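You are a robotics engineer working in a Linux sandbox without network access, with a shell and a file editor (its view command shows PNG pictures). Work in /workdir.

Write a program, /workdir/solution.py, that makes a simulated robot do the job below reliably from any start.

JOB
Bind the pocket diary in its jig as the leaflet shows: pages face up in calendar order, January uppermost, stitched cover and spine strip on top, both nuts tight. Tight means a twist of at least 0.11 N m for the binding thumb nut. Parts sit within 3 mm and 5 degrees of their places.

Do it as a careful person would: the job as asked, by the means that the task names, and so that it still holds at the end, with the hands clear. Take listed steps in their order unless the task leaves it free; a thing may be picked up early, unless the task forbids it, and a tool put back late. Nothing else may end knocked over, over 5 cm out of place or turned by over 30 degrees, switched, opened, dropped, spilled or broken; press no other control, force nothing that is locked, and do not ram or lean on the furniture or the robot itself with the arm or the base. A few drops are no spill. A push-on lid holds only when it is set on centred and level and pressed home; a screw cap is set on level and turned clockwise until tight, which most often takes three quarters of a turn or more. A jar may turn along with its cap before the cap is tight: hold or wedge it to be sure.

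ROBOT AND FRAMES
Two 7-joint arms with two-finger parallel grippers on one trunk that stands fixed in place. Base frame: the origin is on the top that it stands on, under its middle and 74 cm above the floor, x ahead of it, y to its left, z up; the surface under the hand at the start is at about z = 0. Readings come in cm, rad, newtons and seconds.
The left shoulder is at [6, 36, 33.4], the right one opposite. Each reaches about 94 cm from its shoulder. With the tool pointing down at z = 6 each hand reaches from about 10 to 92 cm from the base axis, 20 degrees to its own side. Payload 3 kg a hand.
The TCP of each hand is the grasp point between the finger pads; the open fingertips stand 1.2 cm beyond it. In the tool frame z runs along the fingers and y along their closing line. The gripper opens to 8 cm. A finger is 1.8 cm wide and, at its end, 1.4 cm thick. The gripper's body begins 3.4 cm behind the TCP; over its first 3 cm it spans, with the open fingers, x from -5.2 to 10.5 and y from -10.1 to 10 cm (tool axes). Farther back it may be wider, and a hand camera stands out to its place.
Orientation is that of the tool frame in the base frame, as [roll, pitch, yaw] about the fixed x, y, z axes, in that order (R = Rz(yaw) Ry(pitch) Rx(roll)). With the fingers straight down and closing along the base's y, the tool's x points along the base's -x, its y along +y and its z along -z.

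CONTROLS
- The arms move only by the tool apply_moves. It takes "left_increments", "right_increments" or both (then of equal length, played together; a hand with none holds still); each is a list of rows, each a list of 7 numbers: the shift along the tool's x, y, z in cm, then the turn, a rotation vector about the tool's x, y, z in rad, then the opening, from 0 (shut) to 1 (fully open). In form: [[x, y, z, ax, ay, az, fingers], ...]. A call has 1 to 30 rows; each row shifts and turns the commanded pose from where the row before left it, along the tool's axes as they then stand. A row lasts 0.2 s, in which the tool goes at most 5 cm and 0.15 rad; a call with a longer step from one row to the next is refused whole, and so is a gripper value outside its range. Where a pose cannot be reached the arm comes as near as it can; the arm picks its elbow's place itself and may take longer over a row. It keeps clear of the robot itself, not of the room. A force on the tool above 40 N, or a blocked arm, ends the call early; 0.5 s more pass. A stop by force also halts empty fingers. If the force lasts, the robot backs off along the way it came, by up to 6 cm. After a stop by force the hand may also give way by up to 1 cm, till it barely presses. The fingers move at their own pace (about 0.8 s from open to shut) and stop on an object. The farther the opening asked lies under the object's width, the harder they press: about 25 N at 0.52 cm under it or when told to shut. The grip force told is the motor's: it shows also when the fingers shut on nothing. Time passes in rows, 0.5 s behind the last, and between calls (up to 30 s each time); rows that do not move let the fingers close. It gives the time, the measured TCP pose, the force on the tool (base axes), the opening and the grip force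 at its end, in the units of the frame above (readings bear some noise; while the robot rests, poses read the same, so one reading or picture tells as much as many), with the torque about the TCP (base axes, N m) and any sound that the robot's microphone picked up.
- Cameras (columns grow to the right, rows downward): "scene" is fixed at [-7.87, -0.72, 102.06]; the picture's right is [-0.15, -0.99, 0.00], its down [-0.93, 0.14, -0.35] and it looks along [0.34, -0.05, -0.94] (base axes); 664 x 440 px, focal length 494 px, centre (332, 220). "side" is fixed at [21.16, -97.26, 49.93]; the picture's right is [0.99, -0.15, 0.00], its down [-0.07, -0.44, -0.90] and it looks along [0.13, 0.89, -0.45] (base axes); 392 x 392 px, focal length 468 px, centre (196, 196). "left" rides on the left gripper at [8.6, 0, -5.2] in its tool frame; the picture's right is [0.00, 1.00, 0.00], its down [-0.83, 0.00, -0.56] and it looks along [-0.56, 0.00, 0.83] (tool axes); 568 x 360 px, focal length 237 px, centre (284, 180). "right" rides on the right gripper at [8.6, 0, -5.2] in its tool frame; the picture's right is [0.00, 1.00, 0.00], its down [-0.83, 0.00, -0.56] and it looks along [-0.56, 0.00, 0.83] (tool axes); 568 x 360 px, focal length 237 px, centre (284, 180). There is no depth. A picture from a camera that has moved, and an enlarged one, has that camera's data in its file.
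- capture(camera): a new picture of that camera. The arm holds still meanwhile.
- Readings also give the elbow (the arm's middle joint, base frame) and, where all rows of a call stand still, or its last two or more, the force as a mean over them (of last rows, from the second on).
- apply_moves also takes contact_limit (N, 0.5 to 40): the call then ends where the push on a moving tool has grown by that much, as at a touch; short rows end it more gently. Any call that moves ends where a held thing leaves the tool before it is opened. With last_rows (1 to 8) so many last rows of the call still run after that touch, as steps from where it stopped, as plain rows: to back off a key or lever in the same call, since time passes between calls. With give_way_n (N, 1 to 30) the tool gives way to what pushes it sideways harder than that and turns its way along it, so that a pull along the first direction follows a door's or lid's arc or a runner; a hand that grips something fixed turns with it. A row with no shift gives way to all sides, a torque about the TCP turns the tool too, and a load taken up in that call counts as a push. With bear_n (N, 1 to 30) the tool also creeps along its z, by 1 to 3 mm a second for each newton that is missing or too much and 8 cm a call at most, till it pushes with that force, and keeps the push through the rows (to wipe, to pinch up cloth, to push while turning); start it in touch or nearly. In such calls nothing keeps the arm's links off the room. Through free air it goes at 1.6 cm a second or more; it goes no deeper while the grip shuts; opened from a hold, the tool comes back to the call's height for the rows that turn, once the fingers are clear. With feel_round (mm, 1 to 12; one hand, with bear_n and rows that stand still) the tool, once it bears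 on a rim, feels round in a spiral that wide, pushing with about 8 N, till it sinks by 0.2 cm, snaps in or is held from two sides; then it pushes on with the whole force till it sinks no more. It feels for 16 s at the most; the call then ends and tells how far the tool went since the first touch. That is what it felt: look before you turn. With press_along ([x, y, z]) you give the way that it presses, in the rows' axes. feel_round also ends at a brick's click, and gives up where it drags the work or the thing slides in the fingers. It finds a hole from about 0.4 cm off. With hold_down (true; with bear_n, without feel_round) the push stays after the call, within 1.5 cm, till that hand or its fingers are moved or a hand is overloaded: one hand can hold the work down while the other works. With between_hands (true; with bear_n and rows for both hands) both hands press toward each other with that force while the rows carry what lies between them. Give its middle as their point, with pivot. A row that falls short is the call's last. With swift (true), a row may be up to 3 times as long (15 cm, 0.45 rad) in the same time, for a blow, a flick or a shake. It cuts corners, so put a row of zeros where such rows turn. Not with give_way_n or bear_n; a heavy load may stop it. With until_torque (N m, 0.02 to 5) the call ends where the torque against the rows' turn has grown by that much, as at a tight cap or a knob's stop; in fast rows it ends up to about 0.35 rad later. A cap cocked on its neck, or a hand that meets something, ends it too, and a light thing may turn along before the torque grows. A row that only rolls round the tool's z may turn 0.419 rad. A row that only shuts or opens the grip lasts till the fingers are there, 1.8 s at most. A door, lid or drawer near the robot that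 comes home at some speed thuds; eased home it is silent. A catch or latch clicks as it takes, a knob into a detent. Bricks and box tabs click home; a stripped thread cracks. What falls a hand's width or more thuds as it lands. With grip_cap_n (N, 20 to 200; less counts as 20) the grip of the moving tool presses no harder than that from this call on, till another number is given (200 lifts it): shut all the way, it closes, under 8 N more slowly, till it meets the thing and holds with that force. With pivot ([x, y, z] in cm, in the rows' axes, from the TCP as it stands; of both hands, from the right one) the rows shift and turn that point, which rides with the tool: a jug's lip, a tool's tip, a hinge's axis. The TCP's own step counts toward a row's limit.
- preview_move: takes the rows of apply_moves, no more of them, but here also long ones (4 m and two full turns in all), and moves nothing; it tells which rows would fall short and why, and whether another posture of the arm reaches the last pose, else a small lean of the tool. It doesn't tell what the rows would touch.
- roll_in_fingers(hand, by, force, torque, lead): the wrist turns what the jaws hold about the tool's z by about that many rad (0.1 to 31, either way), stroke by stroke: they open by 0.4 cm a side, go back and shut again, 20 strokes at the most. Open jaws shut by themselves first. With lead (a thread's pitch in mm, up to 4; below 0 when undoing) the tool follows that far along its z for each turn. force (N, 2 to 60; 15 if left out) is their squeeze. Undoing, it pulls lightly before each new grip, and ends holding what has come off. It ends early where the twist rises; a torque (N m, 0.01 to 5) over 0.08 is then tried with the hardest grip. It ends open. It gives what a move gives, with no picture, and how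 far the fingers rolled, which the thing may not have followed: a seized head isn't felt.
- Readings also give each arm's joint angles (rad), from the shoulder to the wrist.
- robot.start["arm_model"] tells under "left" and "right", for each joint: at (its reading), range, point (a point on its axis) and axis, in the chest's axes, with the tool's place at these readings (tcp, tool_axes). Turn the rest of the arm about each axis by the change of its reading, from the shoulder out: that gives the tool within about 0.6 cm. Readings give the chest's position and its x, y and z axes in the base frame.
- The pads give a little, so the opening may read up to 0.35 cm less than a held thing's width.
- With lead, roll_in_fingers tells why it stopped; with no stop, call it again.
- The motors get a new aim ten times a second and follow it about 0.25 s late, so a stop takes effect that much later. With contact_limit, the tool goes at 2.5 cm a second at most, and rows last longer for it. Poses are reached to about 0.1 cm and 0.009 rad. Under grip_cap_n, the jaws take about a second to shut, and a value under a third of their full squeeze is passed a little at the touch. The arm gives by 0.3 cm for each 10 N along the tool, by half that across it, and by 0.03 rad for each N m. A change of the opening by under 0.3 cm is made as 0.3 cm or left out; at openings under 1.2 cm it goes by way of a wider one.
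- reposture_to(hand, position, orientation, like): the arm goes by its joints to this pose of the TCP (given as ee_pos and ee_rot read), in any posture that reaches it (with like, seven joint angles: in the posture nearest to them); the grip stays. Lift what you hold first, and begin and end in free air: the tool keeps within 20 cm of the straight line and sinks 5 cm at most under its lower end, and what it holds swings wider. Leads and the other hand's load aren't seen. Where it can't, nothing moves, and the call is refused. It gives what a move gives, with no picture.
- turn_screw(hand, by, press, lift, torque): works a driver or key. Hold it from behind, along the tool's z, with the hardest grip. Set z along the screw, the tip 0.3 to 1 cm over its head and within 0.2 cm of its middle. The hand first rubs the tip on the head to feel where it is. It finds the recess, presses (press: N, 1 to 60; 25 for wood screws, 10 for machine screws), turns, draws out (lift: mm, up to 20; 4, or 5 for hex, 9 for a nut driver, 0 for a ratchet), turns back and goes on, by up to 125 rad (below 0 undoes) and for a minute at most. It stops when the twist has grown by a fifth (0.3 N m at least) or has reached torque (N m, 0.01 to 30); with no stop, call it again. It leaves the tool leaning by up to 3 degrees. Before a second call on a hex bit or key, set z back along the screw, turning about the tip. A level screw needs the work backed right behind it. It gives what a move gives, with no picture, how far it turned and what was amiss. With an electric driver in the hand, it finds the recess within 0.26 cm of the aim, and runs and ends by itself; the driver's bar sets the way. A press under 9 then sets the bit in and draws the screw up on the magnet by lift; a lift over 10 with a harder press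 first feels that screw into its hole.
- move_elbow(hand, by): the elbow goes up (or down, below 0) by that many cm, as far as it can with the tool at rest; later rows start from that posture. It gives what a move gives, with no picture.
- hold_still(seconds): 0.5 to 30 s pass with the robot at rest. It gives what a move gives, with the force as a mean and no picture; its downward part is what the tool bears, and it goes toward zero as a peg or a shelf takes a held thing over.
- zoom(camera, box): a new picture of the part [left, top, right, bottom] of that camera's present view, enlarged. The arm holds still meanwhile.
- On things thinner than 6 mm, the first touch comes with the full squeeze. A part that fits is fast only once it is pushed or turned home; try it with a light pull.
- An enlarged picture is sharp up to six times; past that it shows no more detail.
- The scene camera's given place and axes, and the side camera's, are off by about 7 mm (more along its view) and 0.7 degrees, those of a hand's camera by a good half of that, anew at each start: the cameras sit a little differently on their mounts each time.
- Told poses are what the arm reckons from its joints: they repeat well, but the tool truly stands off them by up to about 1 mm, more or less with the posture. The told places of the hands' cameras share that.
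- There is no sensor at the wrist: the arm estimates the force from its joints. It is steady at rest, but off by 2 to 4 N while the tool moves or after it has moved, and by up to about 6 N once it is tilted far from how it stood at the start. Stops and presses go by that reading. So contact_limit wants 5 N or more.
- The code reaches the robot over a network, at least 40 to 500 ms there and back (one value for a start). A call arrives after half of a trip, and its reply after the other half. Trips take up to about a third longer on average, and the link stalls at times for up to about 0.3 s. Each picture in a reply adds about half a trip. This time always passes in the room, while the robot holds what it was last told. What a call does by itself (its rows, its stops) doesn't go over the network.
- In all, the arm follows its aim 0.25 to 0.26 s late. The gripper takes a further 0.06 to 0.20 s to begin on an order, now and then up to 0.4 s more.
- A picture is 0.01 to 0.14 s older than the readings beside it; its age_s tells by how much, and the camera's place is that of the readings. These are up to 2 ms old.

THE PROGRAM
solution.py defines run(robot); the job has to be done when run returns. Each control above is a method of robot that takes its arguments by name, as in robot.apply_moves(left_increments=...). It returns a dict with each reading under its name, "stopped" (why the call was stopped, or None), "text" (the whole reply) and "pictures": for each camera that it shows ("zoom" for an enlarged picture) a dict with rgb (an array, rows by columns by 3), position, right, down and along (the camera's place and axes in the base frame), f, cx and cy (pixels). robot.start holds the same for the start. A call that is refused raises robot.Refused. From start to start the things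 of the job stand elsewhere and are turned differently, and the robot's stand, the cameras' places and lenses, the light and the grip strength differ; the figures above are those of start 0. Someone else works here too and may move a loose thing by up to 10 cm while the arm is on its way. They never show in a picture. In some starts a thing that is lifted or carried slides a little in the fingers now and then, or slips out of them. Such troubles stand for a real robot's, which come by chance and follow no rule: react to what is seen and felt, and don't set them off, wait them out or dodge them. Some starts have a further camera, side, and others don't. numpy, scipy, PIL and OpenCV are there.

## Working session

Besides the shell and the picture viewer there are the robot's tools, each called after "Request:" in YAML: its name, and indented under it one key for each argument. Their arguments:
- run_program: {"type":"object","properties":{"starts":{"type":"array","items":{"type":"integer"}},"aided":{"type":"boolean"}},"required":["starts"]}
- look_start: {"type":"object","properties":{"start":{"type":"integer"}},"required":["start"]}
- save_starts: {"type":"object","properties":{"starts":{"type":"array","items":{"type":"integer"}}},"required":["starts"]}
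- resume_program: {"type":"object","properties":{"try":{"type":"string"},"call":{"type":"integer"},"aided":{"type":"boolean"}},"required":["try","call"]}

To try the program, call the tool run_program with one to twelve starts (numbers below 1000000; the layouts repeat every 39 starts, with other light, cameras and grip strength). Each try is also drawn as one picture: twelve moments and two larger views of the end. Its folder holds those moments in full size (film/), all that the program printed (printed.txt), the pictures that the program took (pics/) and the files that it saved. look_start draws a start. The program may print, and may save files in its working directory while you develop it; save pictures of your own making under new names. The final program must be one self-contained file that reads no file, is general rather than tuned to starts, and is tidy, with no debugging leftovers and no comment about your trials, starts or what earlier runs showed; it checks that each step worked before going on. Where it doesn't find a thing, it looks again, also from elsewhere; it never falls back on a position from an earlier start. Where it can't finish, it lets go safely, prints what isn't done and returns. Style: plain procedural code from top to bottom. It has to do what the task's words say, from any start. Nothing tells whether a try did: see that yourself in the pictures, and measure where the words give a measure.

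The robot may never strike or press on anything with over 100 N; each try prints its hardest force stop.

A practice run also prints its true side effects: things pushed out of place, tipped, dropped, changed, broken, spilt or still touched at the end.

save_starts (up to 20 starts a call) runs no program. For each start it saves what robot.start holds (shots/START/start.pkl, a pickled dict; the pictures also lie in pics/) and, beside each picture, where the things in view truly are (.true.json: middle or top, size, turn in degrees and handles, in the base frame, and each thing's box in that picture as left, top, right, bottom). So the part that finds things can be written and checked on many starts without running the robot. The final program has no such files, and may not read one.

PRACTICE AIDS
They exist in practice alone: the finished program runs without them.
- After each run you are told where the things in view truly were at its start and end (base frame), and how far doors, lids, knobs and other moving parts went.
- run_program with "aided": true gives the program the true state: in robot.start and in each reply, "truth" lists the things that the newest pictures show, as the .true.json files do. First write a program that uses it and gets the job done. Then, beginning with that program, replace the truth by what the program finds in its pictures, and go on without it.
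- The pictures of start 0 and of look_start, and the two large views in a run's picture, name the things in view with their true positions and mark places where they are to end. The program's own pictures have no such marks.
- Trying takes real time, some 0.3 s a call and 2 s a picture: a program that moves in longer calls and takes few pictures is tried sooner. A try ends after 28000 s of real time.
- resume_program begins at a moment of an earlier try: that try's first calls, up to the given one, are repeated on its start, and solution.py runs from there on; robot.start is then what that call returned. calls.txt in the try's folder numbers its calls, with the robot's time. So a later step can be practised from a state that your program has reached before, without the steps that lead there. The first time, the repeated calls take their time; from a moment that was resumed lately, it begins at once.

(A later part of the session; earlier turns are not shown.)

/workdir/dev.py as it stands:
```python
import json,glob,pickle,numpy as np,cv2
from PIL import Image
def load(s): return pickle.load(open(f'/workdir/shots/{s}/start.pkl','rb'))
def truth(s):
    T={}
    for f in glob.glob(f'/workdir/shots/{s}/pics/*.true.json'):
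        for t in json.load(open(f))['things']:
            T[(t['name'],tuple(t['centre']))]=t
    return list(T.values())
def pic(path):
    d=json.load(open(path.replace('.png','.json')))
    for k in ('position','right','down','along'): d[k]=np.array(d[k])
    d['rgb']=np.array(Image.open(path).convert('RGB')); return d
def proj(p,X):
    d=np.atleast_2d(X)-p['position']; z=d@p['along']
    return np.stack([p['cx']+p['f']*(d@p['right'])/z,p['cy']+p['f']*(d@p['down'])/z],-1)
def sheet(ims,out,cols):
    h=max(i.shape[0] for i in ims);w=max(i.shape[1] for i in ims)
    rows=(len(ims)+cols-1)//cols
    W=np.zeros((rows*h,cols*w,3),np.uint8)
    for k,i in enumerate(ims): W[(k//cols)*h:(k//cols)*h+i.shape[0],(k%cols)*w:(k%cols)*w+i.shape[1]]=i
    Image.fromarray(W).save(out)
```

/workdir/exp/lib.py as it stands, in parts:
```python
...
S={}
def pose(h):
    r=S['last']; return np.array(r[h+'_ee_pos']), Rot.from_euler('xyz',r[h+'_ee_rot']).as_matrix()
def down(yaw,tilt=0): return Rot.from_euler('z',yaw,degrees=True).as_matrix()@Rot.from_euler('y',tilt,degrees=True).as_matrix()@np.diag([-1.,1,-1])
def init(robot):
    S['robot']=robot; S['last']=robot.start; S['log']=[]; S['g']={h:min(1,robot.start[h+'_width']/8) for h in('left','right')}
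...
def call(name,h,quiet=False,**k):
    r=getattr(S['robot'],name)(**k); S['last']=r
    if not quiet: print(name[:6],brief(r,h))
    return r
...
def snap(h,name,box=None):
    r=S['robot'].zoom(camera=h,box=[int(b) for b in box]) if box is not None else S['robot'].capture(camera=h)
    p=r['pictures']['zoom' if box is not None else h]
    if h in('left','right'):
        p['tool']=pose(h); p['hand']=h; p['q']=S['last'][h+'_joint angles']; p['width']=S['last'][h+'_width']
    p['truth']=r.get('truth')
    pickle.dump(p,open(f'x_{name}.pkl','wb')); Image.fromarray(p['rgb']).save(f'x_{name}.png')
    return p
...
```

View /workdir/view/a.png

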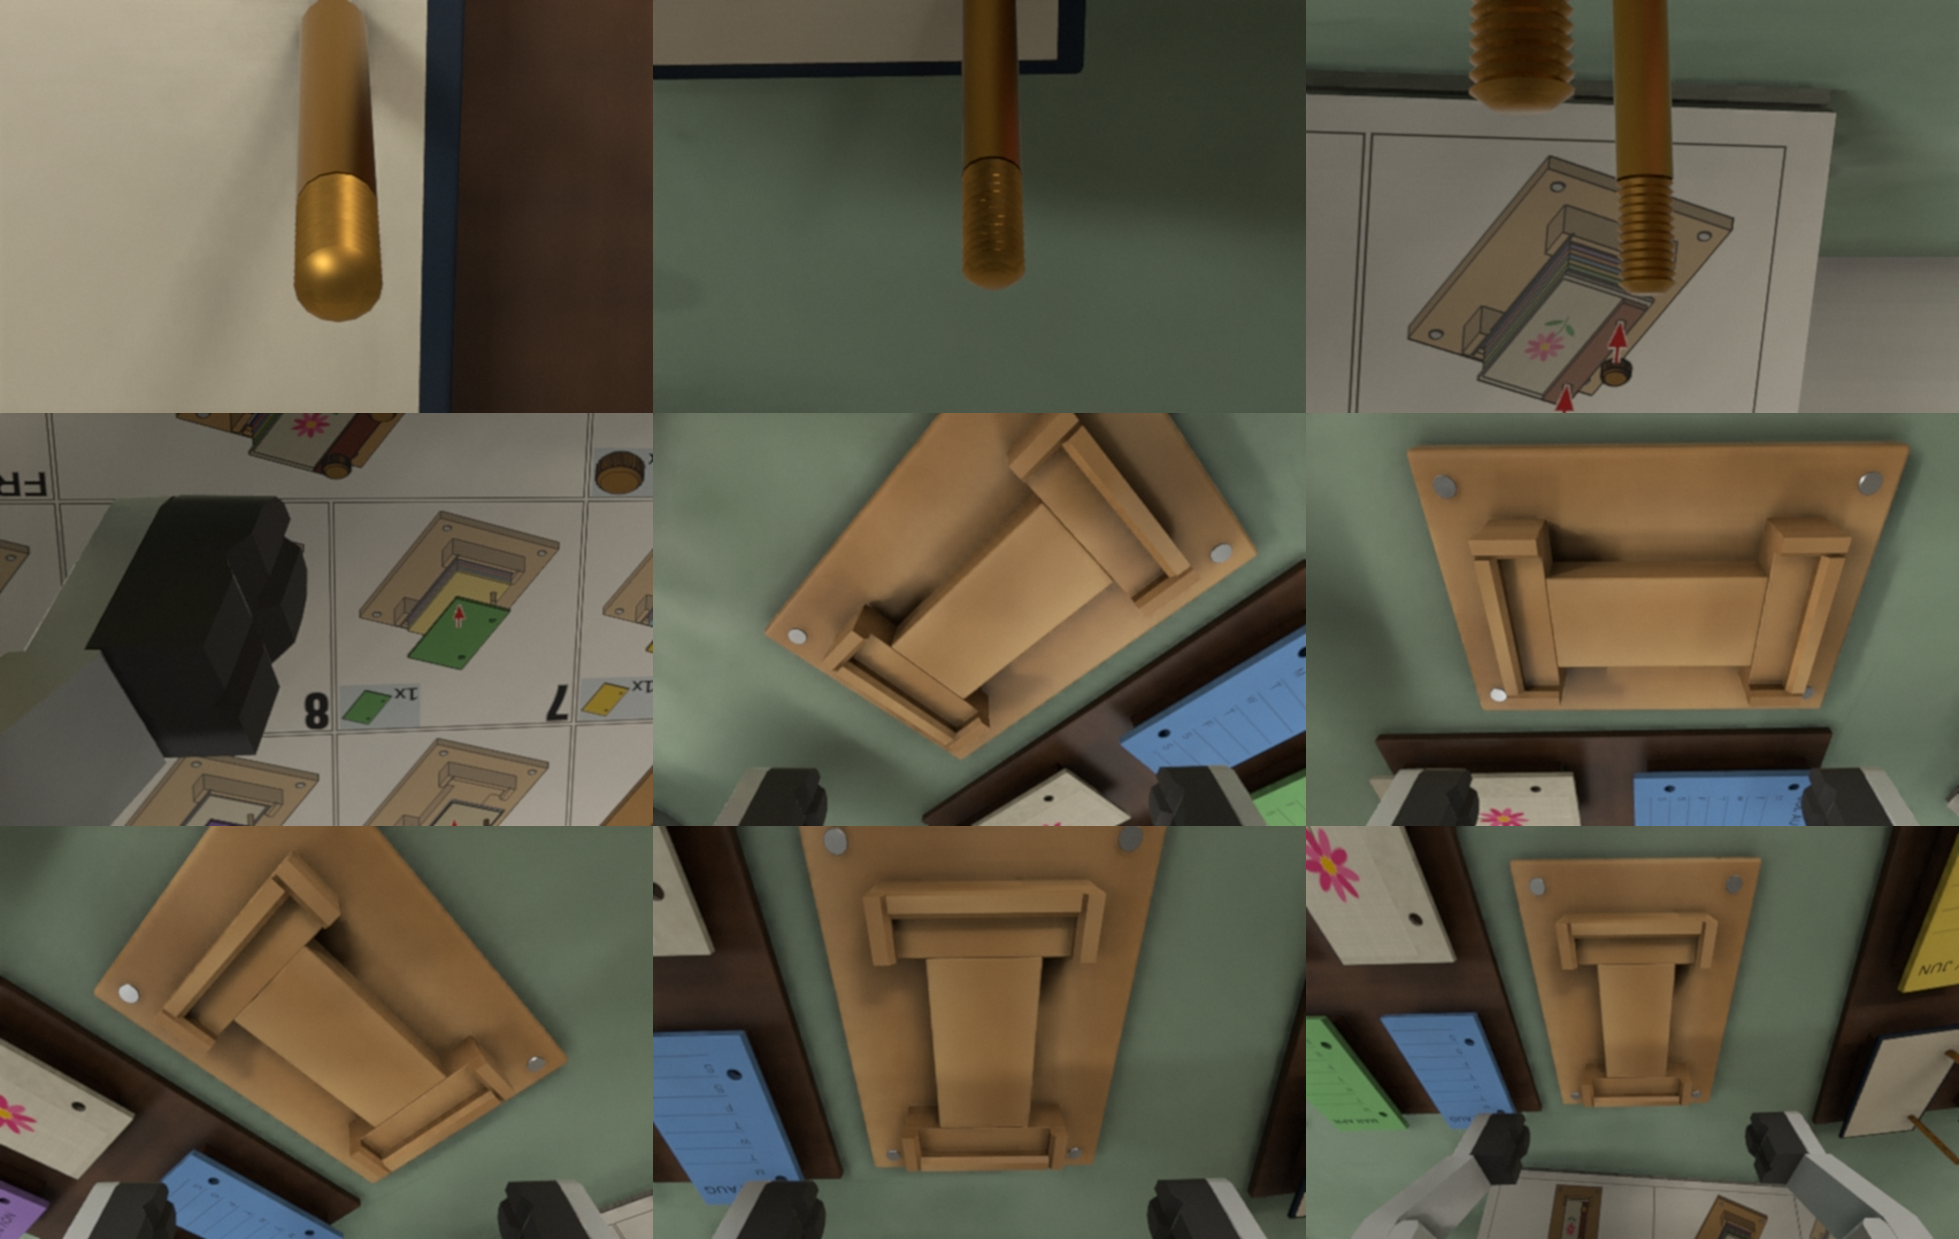

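```bash
cd /workdir; cat > g1.py <<'E'
from dev import *
from scipy.spatial.transform import Rotation as Rot
from scipy.optimize import least_squares
D='runs/005_start0/'
P=[pickle.load(open(D+f'x_jig{k}.pkl','rb')) for k in range(14)]+[pickle.load(open(D+f'x_jigz{k}.pkl','rb')) for k in range(10)]
for p in P[:14]:
    t,R=p['tool']; print((R.T@(p['position']-t)).round(2),(R.T@p['right']).round(4),(R.T@p['along']).round(4))
def cam(p,m):
    R=np.array([p['right'],p['down'],p['along']]).T
    return p['position']+R@m[:3], R@Rot.from_rotvec(m[3:]).as_matrix()
def pr(p,m,X):
    c,R=cam(p,m); d=(np.atleast_2d(X)-c)@R
    return np.stack([p['cx']+p['f']*d[:,0]/d[:,2],p['cy']+p['f']*d[:,1]/d[:,2]],-1)
def back(p,m,uv,z):
    c,R=cam(p,m); d=R@np.array([(uv[0]-p['cx'])/p['f'],(uv[1]-p['cy'])/p['f'],1]); return c+d*(z-c[2])/d[2]
obs=[]
for i,p in enumerate(P):
    im=cv2.GaussianBlur(p['rgb'].astype(np.float32),(0,0),.7)
    rb=(im[...,0]-im[...,2])/(im.sum(-1)+1)
    wood=(rb>.17)&(im[...,0]>im[...,1]*1.15)&(im.sum(-1)>150)
    n,l,st,c=cv2.connectedComponentsWithStats((~wood).astype(np.uint8),connectivity=4)
    for k in range(1,n):
        if 15<st[k,4]<600:
            X=back(p,np.zeros(6),c[k]+.5,.7)
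            if abs(abs(X[0]-31)-7)<2.5 and abs(abs(X[1]+5)-4.5)<2 and rb[l==k].mean()<.1:
                obs.append((i,int(X[0]>31)*2+int(X[1]>-5),c[k]+.5)); 
print(len(obs))
def f(x):
    return np.concatenate([pr(P[i],x[:6],x[6:].reshape(4,3)[j])[0]-uv for i,j,uv in obs])
x0=np.r_[np.zeros(6),[24,-9.5,.7,24,-.5,.7,38,-9.5,.7,38,-.5,.7]]
s=least_squares(f,x0,loss='soft_l1',f_scale=.4); print(s.x[:6].round(4),s.x[6:].reshape(4,3).round(3)); r=f(s.x).reshape(-1,2)
for i in range(len(P)): print(i,[ (j,r[k].round(1).tolist()) for k,(ii,j,uv) in enumerate(obs) if ii==i])
np.save('mL0.npy',s.x[:6])
E
python3 g1.py
```

```text
[ 8.61  0.06 -5.31] [-0.0011  1.      0.0046] [-0.5636 -0.0043  0.8261]
[ 8.65  0.01 -5.3 ] [ 0.0029  1.     -0.0013] [-0.5647  0.0027  0.8253]
[ 8.6  -0.01 -5.28] [ 1.0e-04  1.0e+00 -2.7e-03] [-0.5616  0.0024  0.8274]
[ 8.64 -0.01 -5.32] [ 0.004   1.     -0.0025] [-0.5622  0.0043  0.8271]
[ 8.68  0.01 -5.33] [ 2.8e-03  1.0e+00 -9.0e-04] [-0.5611  0.0022  0.8277]
[ 8.62  0.07 -5.3 ] [-0.0025  1.     -0.002 ] [-5.608e-01  2.000e-04  8.280e-01]
[ 8.64  0.09 -5.31] [-0.0025  1.     -0.0024] [-5.632e-01  5.000e-04  8.263e-01]
[ 8.62  0.04 -5.31] [-0.0024  1.0001 -0.0017] [-5.636e-01  1.000e-04  8.261e-01]
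[ 8.63  0.06 -5.33] [-0.0032  1.     -0.    ] [-0.5647 -0.0018  0.8254]
[ 8.66  0.06 -5.35] [-9.0e-04  1.0e+00  1.8e-03] [-0.5635 -0.0019  0.8261]
[ 8.61 -0.01 -5.32] [0.0043 1.     0.0014] [-0.5645  0.0011  0.8254]
[ 8.61 -0.04 -5.4 ] [-7.0000e-04  1.0001e+00 -7.0000e-04] [-5.631e-01  1.000e-04  8.265e-01]
[ 8.61 -0.04 -5.3 ] [ 4.0e-04  1.0e+00 -1.1e-03] [-0.5651  0.0012  0.825 ]
[ 8.61  0.06 -5.32] [-0.0014  1.      0.0048] [-0.5636 -0.0047  0.8261]
59
[-0.1476 -0.7899  1.8555 -0.0041 -0.0032  0.0075] [[24.38  -9.793 -0.629]
 [24.393 -0.186 -0.625]
 [39.15  -9.78  -0.575]
 [39.088 -0.201 -0.528]]
0 [(0, [0.2, -0.1]), (1, [0.4, 0.0])]
1 [(1, [0.1, 0.4]), (0, [0.1, -0.0])]
2 [(3, [-0.6, 0.0]), (1, [0.1, -0.2])]
3 [(3, [-0.0, -2.3]), (2, [0.1, 0.0]), (1, [0.1, 0.2])]
4 [(3, [-0.0, -2.7]), (2, [0.1, 0.3])]
5 [(3, [0.3, -4.6]), (2, [0.2, -0.3]), (1, [0.3, -0.2])]
6 [(3, [-0.7, 0.3]), (1, [0.0, 0.0])]
7 [(1, [0.3, 0.3]), (0, [0.4, 0.1]), (3, [0.4, 0.2])]
8 [(1, [-0.0, 0.4]), (0, [-0.0, 0.2])]
9 [(0, [-0.1, -0.8]), (1, [0.1, -0.3])]
10 []
11 [(0, [-0.0, 0.1]), (1, [-0.2, 0.1])]
12 [(1, [-0.2, 0.2]), (0, [0.1, -0.1])]
13 [(1, [0.1, 0.3]), (0, [-0.2, -0.1])]
14 [(0, [0.2, -0.4]), (1, [0.6, -0.1]), (3, [0.6, 0.1]), (2, [0.2, 0.1])]
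15 [(1, [-0.2, -4.8]), (0, [0.1, 0.2]), (3, [-0.6, 0.0])]
16 [(3, [-1.2, 0.1]), (1, [-0.2, -0.6]), (2, [-0.3, -0.0]), (0, [-0.3, -0.2])]
17 [(2, [0.1, 0.0]), (1, [-0.0, 0.1])]
18 [(2, [0.0, 0.3]), (1, [0.3, 0.3]), (0, [0.1, 0.3])]
19 [(2, [0.3, -0.2]), (1, [0.2, -0.0])]
20 [(3, [-1.1, 0.1]), (1, [-0.3, -0.1]), (0, [-0.4, -0.0]), (2, [-2.6, -0.2])]
21 [(0, [0.3, 0.2]), (3, [0.1, 0.1])]
22 [(0, [-0.1, 0.4]), (1, [-0.1, 0.1]), (3, [0.4, 0.1]), (2, [0.3, 0.2])]
23 [(1, [-0.2, -0.2]), (2, [-0.1, -0.0])]
```

```bash
cd /workdir; cat > g2.py <<'E'
exec(open('g1.py').read().split('obs=[]')[0].replace("for p in P[:14]:","for p in []:"))
m=np.load('mL0.npy')
# find z offset so that blue page holes agree at z=2.4
obs=[]
for i,p in enumerate(P):
    im=cv2.GaussianBlur(p['rgb'].astype(np.float32),(0,0),.6)
    blue=(im[...,2]>im[...,0]*1.25)&(im[...,2]>70)
    n,l,st,c=cv2.connectedComponentsWithStats((~blue).astype(np.uint8),connectivity=4)
    for k in range(1,n):
        if 12<st[k,4]<400 and st[k,4]>.55*st[k,2]*st[k,3] and im[l==k].sum(-1).mean()<110:
            X=back(p,m,c[k]+.5,1.1)
            if abs(X[1]+15.2)<.7: obs.append((i,int(X[0]>36),c[k]+.5))
print(len(obs))
def f(x): return np.concatenate([pr(P[i],m,x.reshape(2,3)[j])[0]-uv for i,j,uv in obs])
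s=least_squares(f,[32,-15,1,39,-15,1],loss='soft_l1',f_scale=.4); print(s.x.reshape(2,3).round(3)); print(np.abs(f(s.x)).mean())
dz=2.4-s.x[[2,5]].mean(); print('dz',dz)
m[:3]+=dz*np.array([0,.5624,-.8269]); print(m); np.save('mL0.npy',m) if abs(dz)>.05 else 0
def rect(p,z,x0,x1,y0,y1,s=40):
    xs,ys=np.meshgrid(np.arange(x0,x1,1/s),np.arange(y1,y0,-1/s))
    uv=pr(p,m,np.stack([xs.ravel(),ys.ravel(),np.full(xs.size,z)],1)).reshape(*xs.shape,2).astype(np.float32)-.5
    return cv2.remap(p['rgb'],uv,None,cv2.INTER_CUBIC)
ims=[]
for z in (2.0,2.4,2.8):
  for i in (20,22):
    im=rect(P[i],z,22.76,40.76,-11,1,45)
    for k in range(0,18): cv2.line(im,(k*45,0),(k*45,12),(255,255,0))
    for k in range(0,12): cv2.line(im,(0,k*45),(12,k*45),(255,255,0))
    ims.append(im)
sheet(ims,'view/a.png',2)
E
python3 g2.py
```

```text
12
[[ 32.746 -15.342   0.679]
 [ 39.325 -15.267   0.695]]
0.32817500782051034
dz 1.7130520762426018
[-0.14761607  0.17350622  0.43895476 -0.00408147 -0.00324304  0.007545  ]
```

View /workdir/view/a.png

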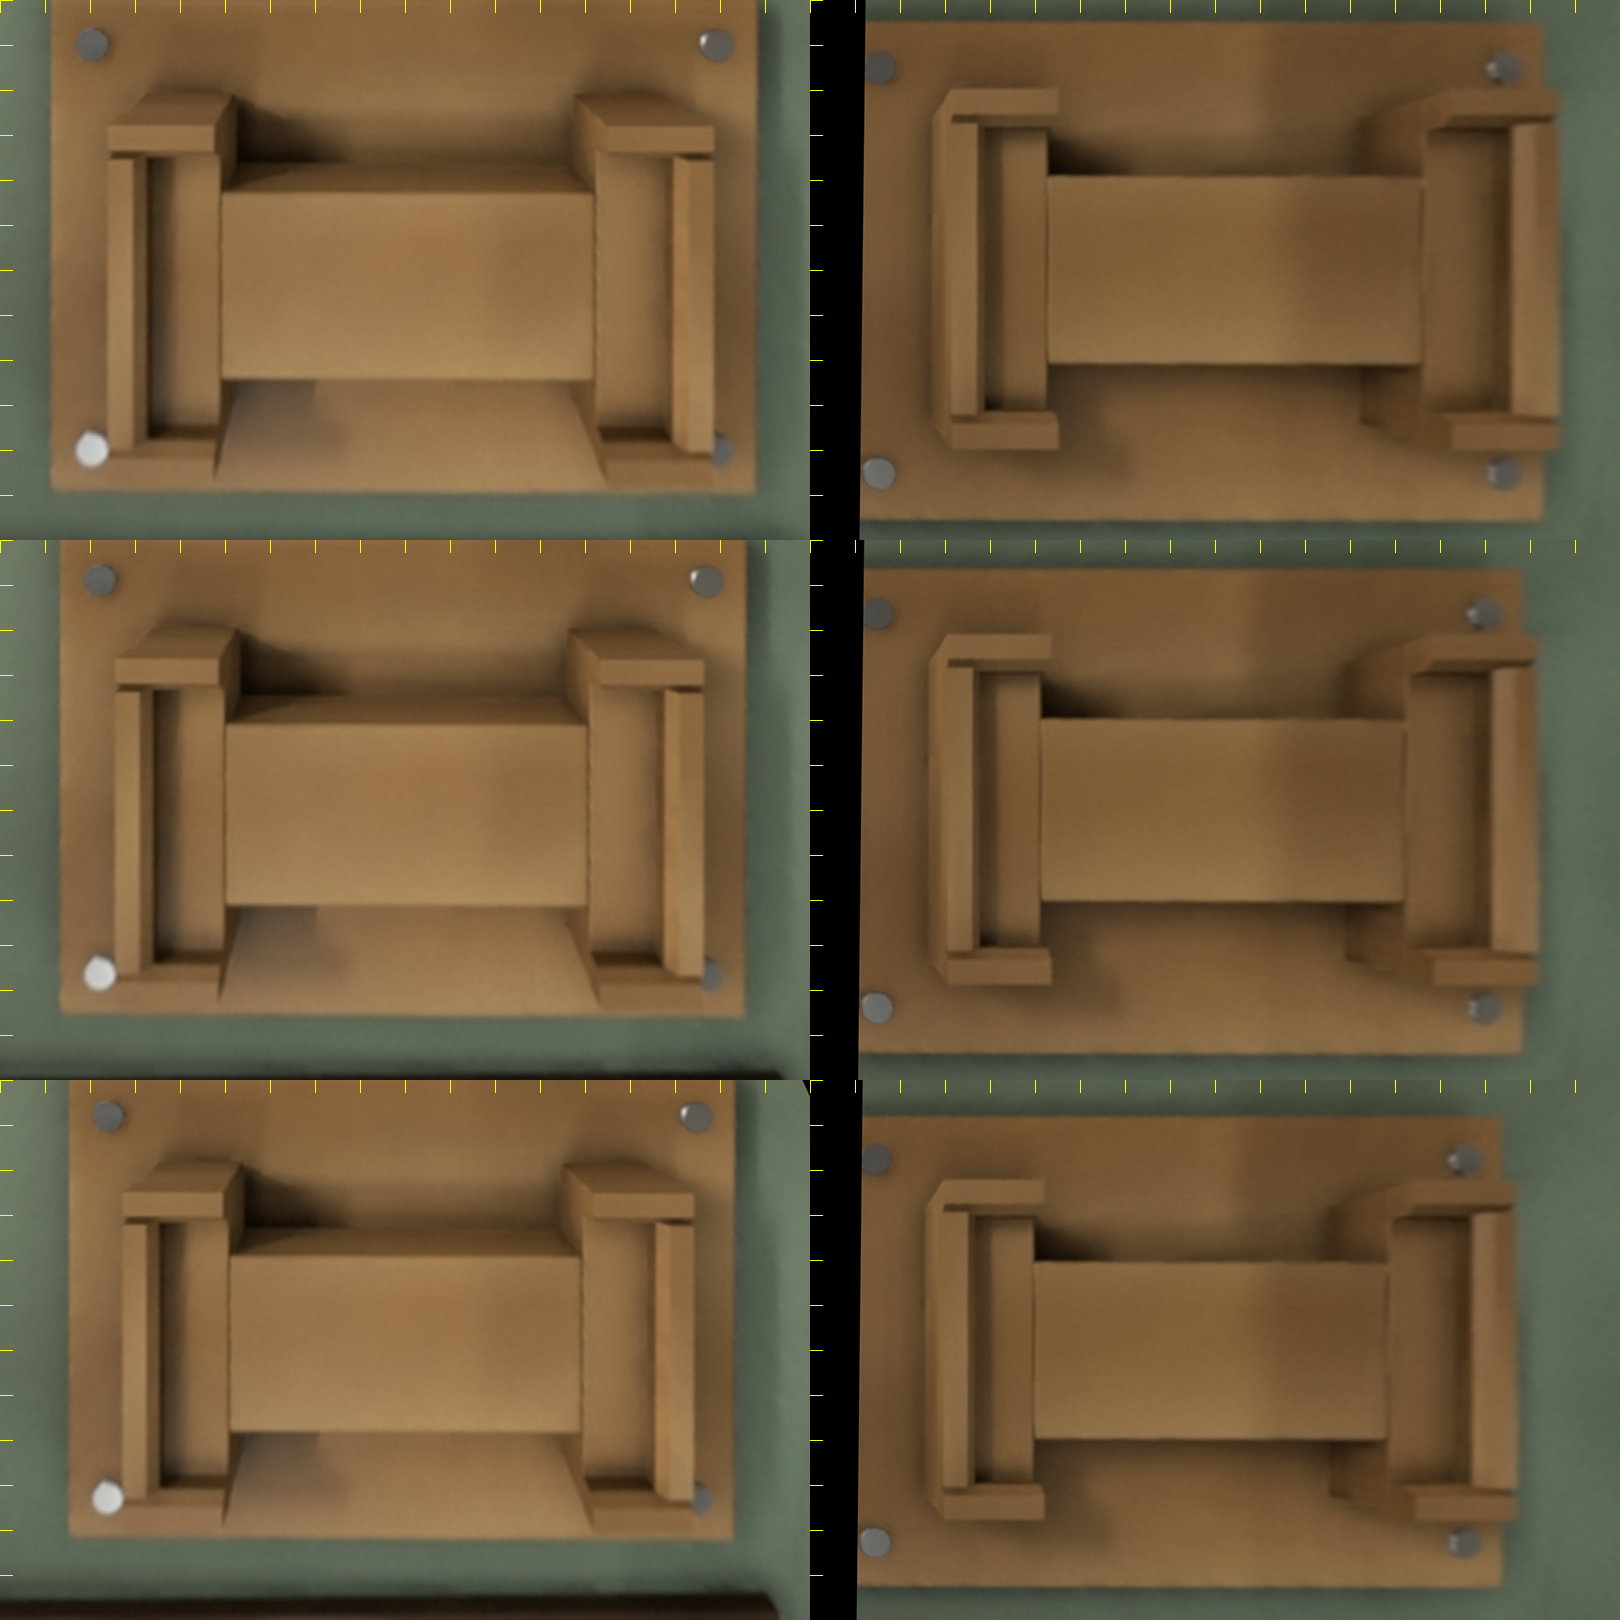

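```bash
cd /workdir; cat > g3.py <<'E'
from dev import *
import collections
C=collections.defaultdict(list); tabs=[]
for s in range(40):
    d=load(s)
    p=d['pictures']['scene']; im=cv2.GaussianBlur(p['rgb'].astype(np.float32),(0,0),1)
    xs,ys=np.meshgrid(np.arange(8,55,1.),np.arange(-55,35,1.))
    uv=proj(p,np.stack([xs.ravel(),ys.ravel(),0*xs.ravel()],1)).astype(int)
    ok=(uv>=0).all(1)&(uv[:,0]<664)&(uv[:,1]<440); c=im[uv[ok,1],uv[ok,0]]
    g=(c[:,1]>c[:,0]*1.08)&(c[:,1]>c[:,2]*1.0)&(c[:,1]<c[:,0]*1.6)
    tab=np.median(c[g],0); tabs.append(tab)
    for t in json.load(open(f'shots/{s}/pics/000_scene.true.json'))['things']:
        if 'page' in t['name'] or 'cover' in t['name'] or 'strip' in t['name'] or 'nut' in t['name']:
            b=t['box']; u,v=(b[0]+b[2])//2,(b[1]+b[3])//2
            r=5 if 'page' in t['name'] or 'cover' in t['name'] else 1
            if t['name']=='strip rest': u,v=proj(p,np.array(t['centre'])+[-6,0,0])[0].astype(int)
            col=np.median(im[v-r:v+r+1,u-r:u+r+1].reshape(-1,3),0)
            C[t['name']].append(np.log((col+4)/(tab+4)))
print(np.array(tabs).round(0).tolist())
for n,v in C.items():
    v=np.array(v); f=np.stack([v[:,0]-v[:,1],v[:,2]-v[:,1],v.mean(1)],1)
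    print(n,len(v),*[np.percentile(f[:,k],[0,5,50,95,100]).round(2) for k in range(3)])
E
python3 g3.py
```

```text
Traceback (most recent call last):
  File "/workdir/g3.py", line 14, in <module>
    b=t['box']; u,v=(b[0]+b[2])//2,(b[1]+b[3])//2
      ~^^^^^^^
KeyError: 'box'
```

```bash
cd /workdir; sed -i "s/if 'page' in t\['name'\] or 'cover' in t\['name'\] or 'strip'/if 'box' not in t: continue\n        if 'page' in t['name'] or 'cover' in t['name'] or 'strip'/" g3.py; python3 g3.py
```

```text
[[93.0, 106.0, 83.0], [84.0, 104.0, 93.0], [98.0, 115.0, 94.0], [112.0, 129.0, 94.0], [110.0, 127.0, 106.0], [90.0, 109.0, 98.0], [105.0, 127.0, 111.0], [81.0, 98.0, 82.0], [87.0, 116.0, 68.0], [91.0, 109.0, 78.0], [110.0, 132.0, 115.0], [111.0, 131.0, 106.0], [106.0, 121.0, 100.0], [91.0, 103.0, 83.0], [88.0, 100.0, 82.0], [99.0, 112.0, 90.0], [113.0, 133.0, 117.0], [95.0, 115.0, 103.0], [105.0, 120.0, 103.0], [93.0, 108.0, 92.0], [86.0, 104.0, 89.0], [97.0, 108.0, 90.0], [100.0, 114.0, 91.0], [101.0, 112.0, 93.0], [109.0, 131.0, 118.0], [91.0, 102.0, 86.0], [84.0, 97.0, 82.0], [101.0, 113.0, 88.0], [96.0, 113.0, 89.0], [101.0, 119.0, 100.0], [100.0, 113.0, 95.0], [105.0, 124.0, 103.0], [118.0, 137.0, 121.0], [94.0, 115.0, 104.0], [94.0, 110.0, 95.0], [94.0, 118.0, 108.0], [94.0, 113.0, 101.0], [87.0, 101.0, 85.0], [92.0, 108.0, 88.0], [85.0, 109.0, 68.0]]
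back cover 40 [0.17 0.17 0.18 0.29 0.38] [0.01 0.02 0.03 0.16 0.31] [0.11 0.2  0.3  0.43 0.48]
purple page block 40 [0.35 0.35 0.36 0.47 0.57] [0.58 0.58 0.6  0.74 0.86] [-0.19 -0.12  0.03  0.18  0.22]
orange page block 40 [0.57 0.57 0.6  0.71 0.8 ] [-0.46 -0.45 -0.44 -0.32 -0.18] [-0.19 -0.16 -0.04  0.1   0.26]
blue page block 40 [-0.21 -0.2  -0.2  -0.08  0.02] [0.43 0.44 0.46 0.59 0.74] [-0.12 -0.09  0.02  0.15  0.17]
yellow page block 40 [0.25 0.26 0.26 0.37 0.47] [-0.7  -0.7  -0.68 -0.56 -0.42] [0.02 0.03 0.11 0.21 0.37]
green page block 40 [-0.24 -0.24 -0.23 -0.12 -0.02] [-0.31 -0.3  -0.29 -0.16 -0.02] [-0.37 -0.15 -0.06  0.04  0.08]
pink page block 40 [0.57 0.59 0.6  0.71 0.8 ] [0.29 0.3  0.31 0.45 0.59] [-0.17  0.03  0.17  0.3   0.32]
stitched front cover 40 [0.19 0.21 0.25 0.4  0.45] [0.02 0.03 0.06 0.19 0.32] [0.01 0.16 0.27 0.41 0.44]
spine strip 40 [0.53 0.56 0.66 0.75 0.88] [-0.17 -0.13 -0.06  0.06  0.32] [-0.99 -0.8  -0.6  -0.41 -0.33]
binding thumb nut 79 [0.3  0.34 0.41 0.49 0.6 ] [-0.93 -0.75 -0.56 -0.37 -0.2 ] [-0.99 -0.73 -0.24  0.02  0.17]
strip rest 26 [0.03 0.12 0.4  0.54 0.6 ] [-0.15 -0.12 -0.04  0.12  0.29] [-1.12 -0.85 -0.55 -0.02  0.24]
```

```bash
cd /workdir; cat > g4.py <<'E'
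from dev import *
B={'L':np.array([6,36]),'R':np.array([6,-36])}
out={}
for s in range(39):
    d=load(s); p=d['pictures']['scene']; im=cv2.GaussianBlur(p['rgb'].astype(np.float32),(0,0),1)
    xs,ys=np.meshgrid(np.arange(0,70,.25),np.arange(-70,60,.25))
    uv=proj(p,np.stack([xs.ravel(),ys.ravel(),0*xs.ravel()+1.3],1)).reshape(*xs.shape,2).astype(np.float32)-.5
    L=np.log(cv2.remap(im,uv,None,cv2.INTER_LINEAR)+4); a=L[...,0]-L[...,1]; b=L[...,2]-L[...,1]
    m=((a>.1)&(a<.45)&(b<-.25)&(b>-.75)&(L.mean(-1)>4.1)).astype(np.uint8)
    m=cv2.morphologyEx(cv2.morphologyEx(m,cv2.MORPH_CLOSE,np.ones((5,5))),cv2.MORPH_OPEN,np.ones((9,9)))
    n,l,st,c=cv2.connectedComponentsWithStats(m); k=1+st[1:,4].argmax()
    r=cv2.minAreaRect(np.stack([xs[l==k],ys[l==k]],1).astype(np.float32))
    yaw=(r[2]+(90 if r[1][0]<r[1][1] else 0)+90)%180-90
    J=np.array(r[0]); o=[f"{s} jig {J.round(0)} {yaw:.0f} L{np.linalg.norm(J-B['L']):.0f} R{np.linalg.norm(J-B['R']):.0f} |"]
    out[s]=dict(jig=(J.round(1).tolist(),round(yaw)),things=[])
    for t in truth(s):
        if any(w in t['name'] for w in('page','cover','spine','nut')):
            X=np.array(t['centre'][:2]); dl,dr=[np.linalg.norm(X-B[h]) for h in 'LR']
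            out[s]['things'].append((t['name'],t['centre'],t['yaw']))
            if not (28<dl<72 or 28<dr<72): o.append(f"{t['name'][:6]}{X.round(0)} L{dl:.0f} R{dr:.0f};")
    print(*o)
json.dump(out,open('layouts.json','w'))
E
python3 g4.py
```

```text
0 jig [32. -4.] 0 L48 R41 |
1 jig [ 31. -14.] 0 L56 R33 | purple[ 22. -39.] L76 R16; spine [ 27. -52.] L91 R27;
2 jig [29. -4.] 0 L46 R40 | bindin[ 22. -37.] L74 R16;
3 jig [32. 15.] 0 L33 R58 | orange[28. 40.] L23 R80;
4 jig [32.  6.] 0 L40 R49 |
5 jig [31.  5.] 0 L40 R48 | bindin[ 29. -35.] L75 R23;
6 jig [30.  0.] 0 L43 R43 |
7 jig [31.  5.] 0 L40 R48 | bindin[ 28. -36.] L75 R22;
8 jig [31.  5.] 0 L40 R48 | bindin[ 29. -37.] L77 R23;
9 jig [32.  5.] 0 L40 R48 |
10 jig [32. -3.] 1 L47 R42 | bindin[ 22. -36.] L73 R16;
11 jig [32.  5.] 0 L41 R49 |
12 jig [31.  3.] 0 L41 R47 |
13 jig [32. -4.] 0 L48 R41 |
14 jig [28.  1.] 0 L42 R43 | spine [ 33. -33.] L74 R27;
15 jig [31.  5.] 0 L40 R48 |
16 jig [32. 10.] 0 L37 R53 | orange[30. 39.] L24 R79;
17 jig [31. -1.] 0 L45 R43 | spine [ 32. -35.] L75 R26;
18 jig [32. 11.] 0 L36 R53 |
19 jig [30.  5.] 0 L39 R48 |
20 jig [31.  5.] 0 L40 R48 |
21 jig [32. -4.] 0 L48 R41 | bindin[ 30. -49.] L88 R27; bindin[ 29. -43.] L83 R24;
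22 jig [31. -6.] 0 L49 R39 | bindin[ 21. -50.] L88 R21;
23 jig [27.  1.] 0 L41 R42 | spine [ 32. -33.] L74 R26; bindin[ 28. -40.] L79 R23;
24 jig [32.  0.] 0 L44 R44 |
25 jig [31.  6.] 0 L39 R49 |
26 jig [32. -4.] 0 L48 R41 | spine [ 33. -38.] L79 R27;
27 jig [32. 16.] 0 L33 R58 | orange[31. 43.] L26 R83; yellow[27. 35.] L21 R74;
28 jig [ 33. -25.] 0 L67 R29 | purple[ 23. -45.] L83 R20; stitch[ 24. -36.] L75 R18; bindin[ 14. -53.] L89 R19;
29 jig [ 32. -26.] 0 L67 R28 | purple[ 24. -49.] L87 R22; stitch[ 24. -40.] L78 R18; bindin[ 10. -56.] L92 R20;
30 jig [32. -6.] 0 L49 R39 |
31 jig [32. -6.] 0 L49 R40 | bindin[ 28. -34.] L73 R22;
32 jig [32. 11.] 0 L37 R54 | orange[26. 33.] L20 R72;
33 jig [ 31. -27.] 0 L68 R27 | purple[ 25. -48.] L86 R23; stitch[ 26. -39.] L78 R20; bindin[ 12. -54.] L90 R19;
34 jig [32.  4.] -1 L41 R48 |
35 jig [30. -5.] 0 L47 R40 |
36 jig [32.  5.] 0 L40 R49 | orange[29. 34.] L23 R74; bindin[ 28. -34.] L73 R22;
37 jig [30.  4.] 0 L40 R47 |
38 jig [26.  1.] 0 L41 R42 | spine [ 32. -35.] L76 R26;
```

```bash
cd /workdir; cat > exp/e3.py <<'E'
BASE={'left':np.array([6,36.]),'right':np.array([6,-36.])}
def chain(h,poses):
    p0,R0=pose(h); rows=[]
    for p,R in poses:
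        p=np.array(p,float); rows.append([float(v) for v in list(R0.T@(p-p0))+list(Rot.from_matrix(R0.T@R).as_rotvec())+[1]]); p0,R0=p,R
    return S['robot'].preview_move(**{h+'_increments':rows})['text']
def short(t):
    if 'every row' in t: return 'OK'
    import re
    return re.sub(r'.*?\(row','r',t,1).replace('the arm would meet','meet').replace('no clear posture reaches the last pose from here','NOPOST').replace('short by','by')[:150]
def run(robot):
    init(robot)
    for h,sg in(('left',1),('right',-1)):
        r=call('reposture_to',h,hand=h,position=[30,sg*66,34],orientation=[float(v) for v in Rot.from_matrix(down(sg*50)).as_euler('xyz')],like=[-.87,-.4,0,2.45,0,1.1,0])
        print(r[h+'_joint angles'],r[h+'_elbow'])
        for i in range(2):
            p=snap(h,'c'); t,R=pose(h);print((R.T@(p['position']-t)).round(2),(R.T@p['right']).round(4),(R.T@p['along']).round(4))
            call('hold_still',h,seconds=.5)
    snap('scene','scene')
    h='right'
    for az in(0,-80):
      for rad in(16,19,22,25):
        for yaw in(0,45,90,135,180,-45,-90,-135):
            u=np.array([np.cos(np.radians(az)),np.sin(np.radians(az))])
            y=az+yaw
            X=BASE[h]+rad*u; Y=BASE[h]+38*u
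            print(az,rad,yaw,short(chain(h,[([*Y,25],down(az)),([*Y,14],down(az+yaw/2)),([*Y,14],down(y)),([*X,12],down(y)),([*X,1.4],down(y))])))
    h='left'
    for X in([22,-38.6],[22,-36],[17,-34],[24,-40],[23,-45],[2,-21],[8,-2],[5,-20],[6,-13],[11,-24],[28,-40]):
        for y in(0,-45,-90,-135,-180):
            print(X,y,short(chain(h,[([42,36,25],down(0)),([35,0,16],down(y/2)),([35,-10,16],down(y)),([*X,12],down(y)),([*X,1.4],down(y))])))
E
cat exp/lib.py exp/e3.py > solution.py
```

```text
(no output)
```

Request:
run_program:
  starts: [0]

```text
start 0: the program ran to its end; ended at 47 s after 130 calls; force stops 0; side effects: none; picture: runs/006_start0/film.png
truly, at the start (base frame, cm): back cover middle [37.4, 14.1, 4.1], turned -80.0 degrees; purple page block middle [22.3, -26.4, 2.2], turned -89.0 degrees; orange page block middle [22.2, 20.5, 2.2], turned -80.0 degrees; blue page block middle [35.9, -17.2, 2.2], turned -89.0 degrees; yellow page block middle [23.9, 11.6, 2.2], turned -80.0 degrees; green page block middle [36.1, -26.2, 2.2], turned -89.0 degrees; pink page block middle [35.8, 23.0, 2.2], turned -80.0 degrees; stitched front cover middle [22.1, -17.4, 2.2], turned -89.0 degrees; spine strip middle [37.3, -37.5, 1.8], turned -97.0 degrees; binding thumb nut middle [47.4, -21.9, 0.6], turned -172.0 degrees; binding thumb nut middle [38.3, -49.5, 0.6], turned -27.0 degrees; strip rest middle [32.3, -36.9, 0.8], turned -97.0 degrees; leaflet middle [63.0, -0.4, 13.3], turned -98.0 degrees; gathering board middle [29.1, -21.8, 1.0], turned -89.0 degrees; cotton reel middle [67.6, -55.0, 2.8], turned -90.0 degrees; cotton reel middle [62.6, -62.0, 2.8], turned -90.0 degrees
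truly, at the end (base frame, cm): back cover middle [37.4, 14.1, 4.1], turned -80.0 degrees; purple page block middle [22.3, -26.4, 2.2], turned -89.0 degrees; orange page block middle [22.2, 20.5, 2.2], turned -80.0 degrees; blue page block middle [35.9, -17.2, 2.2], turned -89.0 degrees; yellow page block middle [23.9, 11.6, 2.2], turned -80.0 degrees; green page block middle [36.1, -26.2, 2.2], turned -89.0 degrees; pink page block middle [35.8, 23.0, 2.2], turned -80.0 degrees; stitched front cover middle [22.1, -17.4, 2.2], turned -89.0 degrees; spine strip middle [37.3, -37.5, 1.8], turned -97.0 degrees; binding thumb nut middle [47.4, -21.9, 0.6], turned -172.0 degrees; binding thumb nut middle [38.3, -49.5, 0.6], turned -27.0 degrees; strip rest middle [32.3, -36.9, 0.8], turned -97.0 degrees
ST)
[2, -21] -45 r 5: meet the robot's body; by 7.9 cm and 0.0 rad; NOPOST)
[2, -21] -90 r 5: meet the robot's body; by 9.0 cm and 0.0 rad; NOPOST; it does with the tool turned by [-0.192, -0.192, 0.0] rad about the base axes)
[2, -21] -135 r 4: meet the robot's body; by 2.1 cm and 0.0 rad; NOPOST)
[2, -21] -180 r 4: meet the other arm; by 6.3 cm and 0.0 rad; NOPOST)
[8, -2] 0 r 4: meet the robot's body; by 3.4 cm and 0.0 rad; NOPOST; it does with the tool turned by [0.0, 0.524, 0.0] rad about the base axes)
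[8, -2] -45 r 5: meet the robot's body; by 2.2 cm and 0.0 rad; NOPOST; it does with the tool turned by [-0.192, 0.192, 0.0] rad about the base axes)
[8, -2] -90 r 4: meet the robot's body; by 3.3 cm and 0.0 rad; NOPOST)
[8, -2] -135 r 5: meet the robot's body; by 6.0 cm and 0.0 rad; NOPOST)
[8, -2] -180 r 5: meet the robot's body; by 3.4 cm and 0.0 rad; NOPOST; it does with the tool turned by [-0.192, 0.192, 0.0] rad about the base axes)
[5, -20] 0 r 4: meet the other arm; by 3.4 cm and 0.0 rad; NOPOST)
[5, -20] -45 r 5: meet the robot's body; by 6.8 cm and 0.0 rad; NOPOST; it does with the tool turned by [-0.367, 0.367, 0.0] rad about the base axes)
[5, -20] -90 OK
[5, -20] -135 r 5: meet the robot's body; by 10.3 cm and 0.0 rad; NOPOST; it does with the tool turned by [-0.367, -0.367, 0.0] rad about the base axes)
[5, -20] -180 r 4: meet the other arm; by 3.4 cm and 0.0 rad; NOPOST)
[6, -13] 0 r 5: meet the robot's body; by 4.6 cm and 0.0 rad; another posture of the arm reaches the last pose)
[6, -13] -45 OK
[6, -13] -90 OK
[6, -13] -135 OK
[6, -13] -180 OK
[11, -24] 0 r 4: meet the other arm; by 7.7 cm and 0.0 rad; NOPOST)
[11, -24] -45 r 4: meet the other arm; by 7.7 cm and 0.0 rad; NOPOST)
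[11, -24] -90 r 4: meet the other arm; by 7.7 cm and 0.0 rad; NOPOST)
[11, -24] -135 r 4: meet the other arm; by 7.7 cm and 0.0 rad; NOPOST)
[11, -24] -180 r 4: meet the other arm; by 7.7 cm and 0.0 rad; NOPOST)
[28, -40] 0 r 4: meet the other arm; by 8.9 cm and 0.0 rad; another posture of the arm reaches the last pose)
[28, -40] -45 r 4: meet the other arm; by 8.9 cm and 0.0 rad; another posture of the arm reaches the last pose)
[28, -40] -90 r 4: meet the other arm; by 8.7 cm and 0.0 rad; another posture of the arm reaches the last pose)
[28, -40] -135 r 4: meet the other arm; by 8.9 cm and 0.0 rad; another posture of the arm reaches the last pose)
[28, -40] -180 r 4: meet the other arm; by 8.9 cm and 0.0 rad; another posture of the arm reaches the last pose)
```

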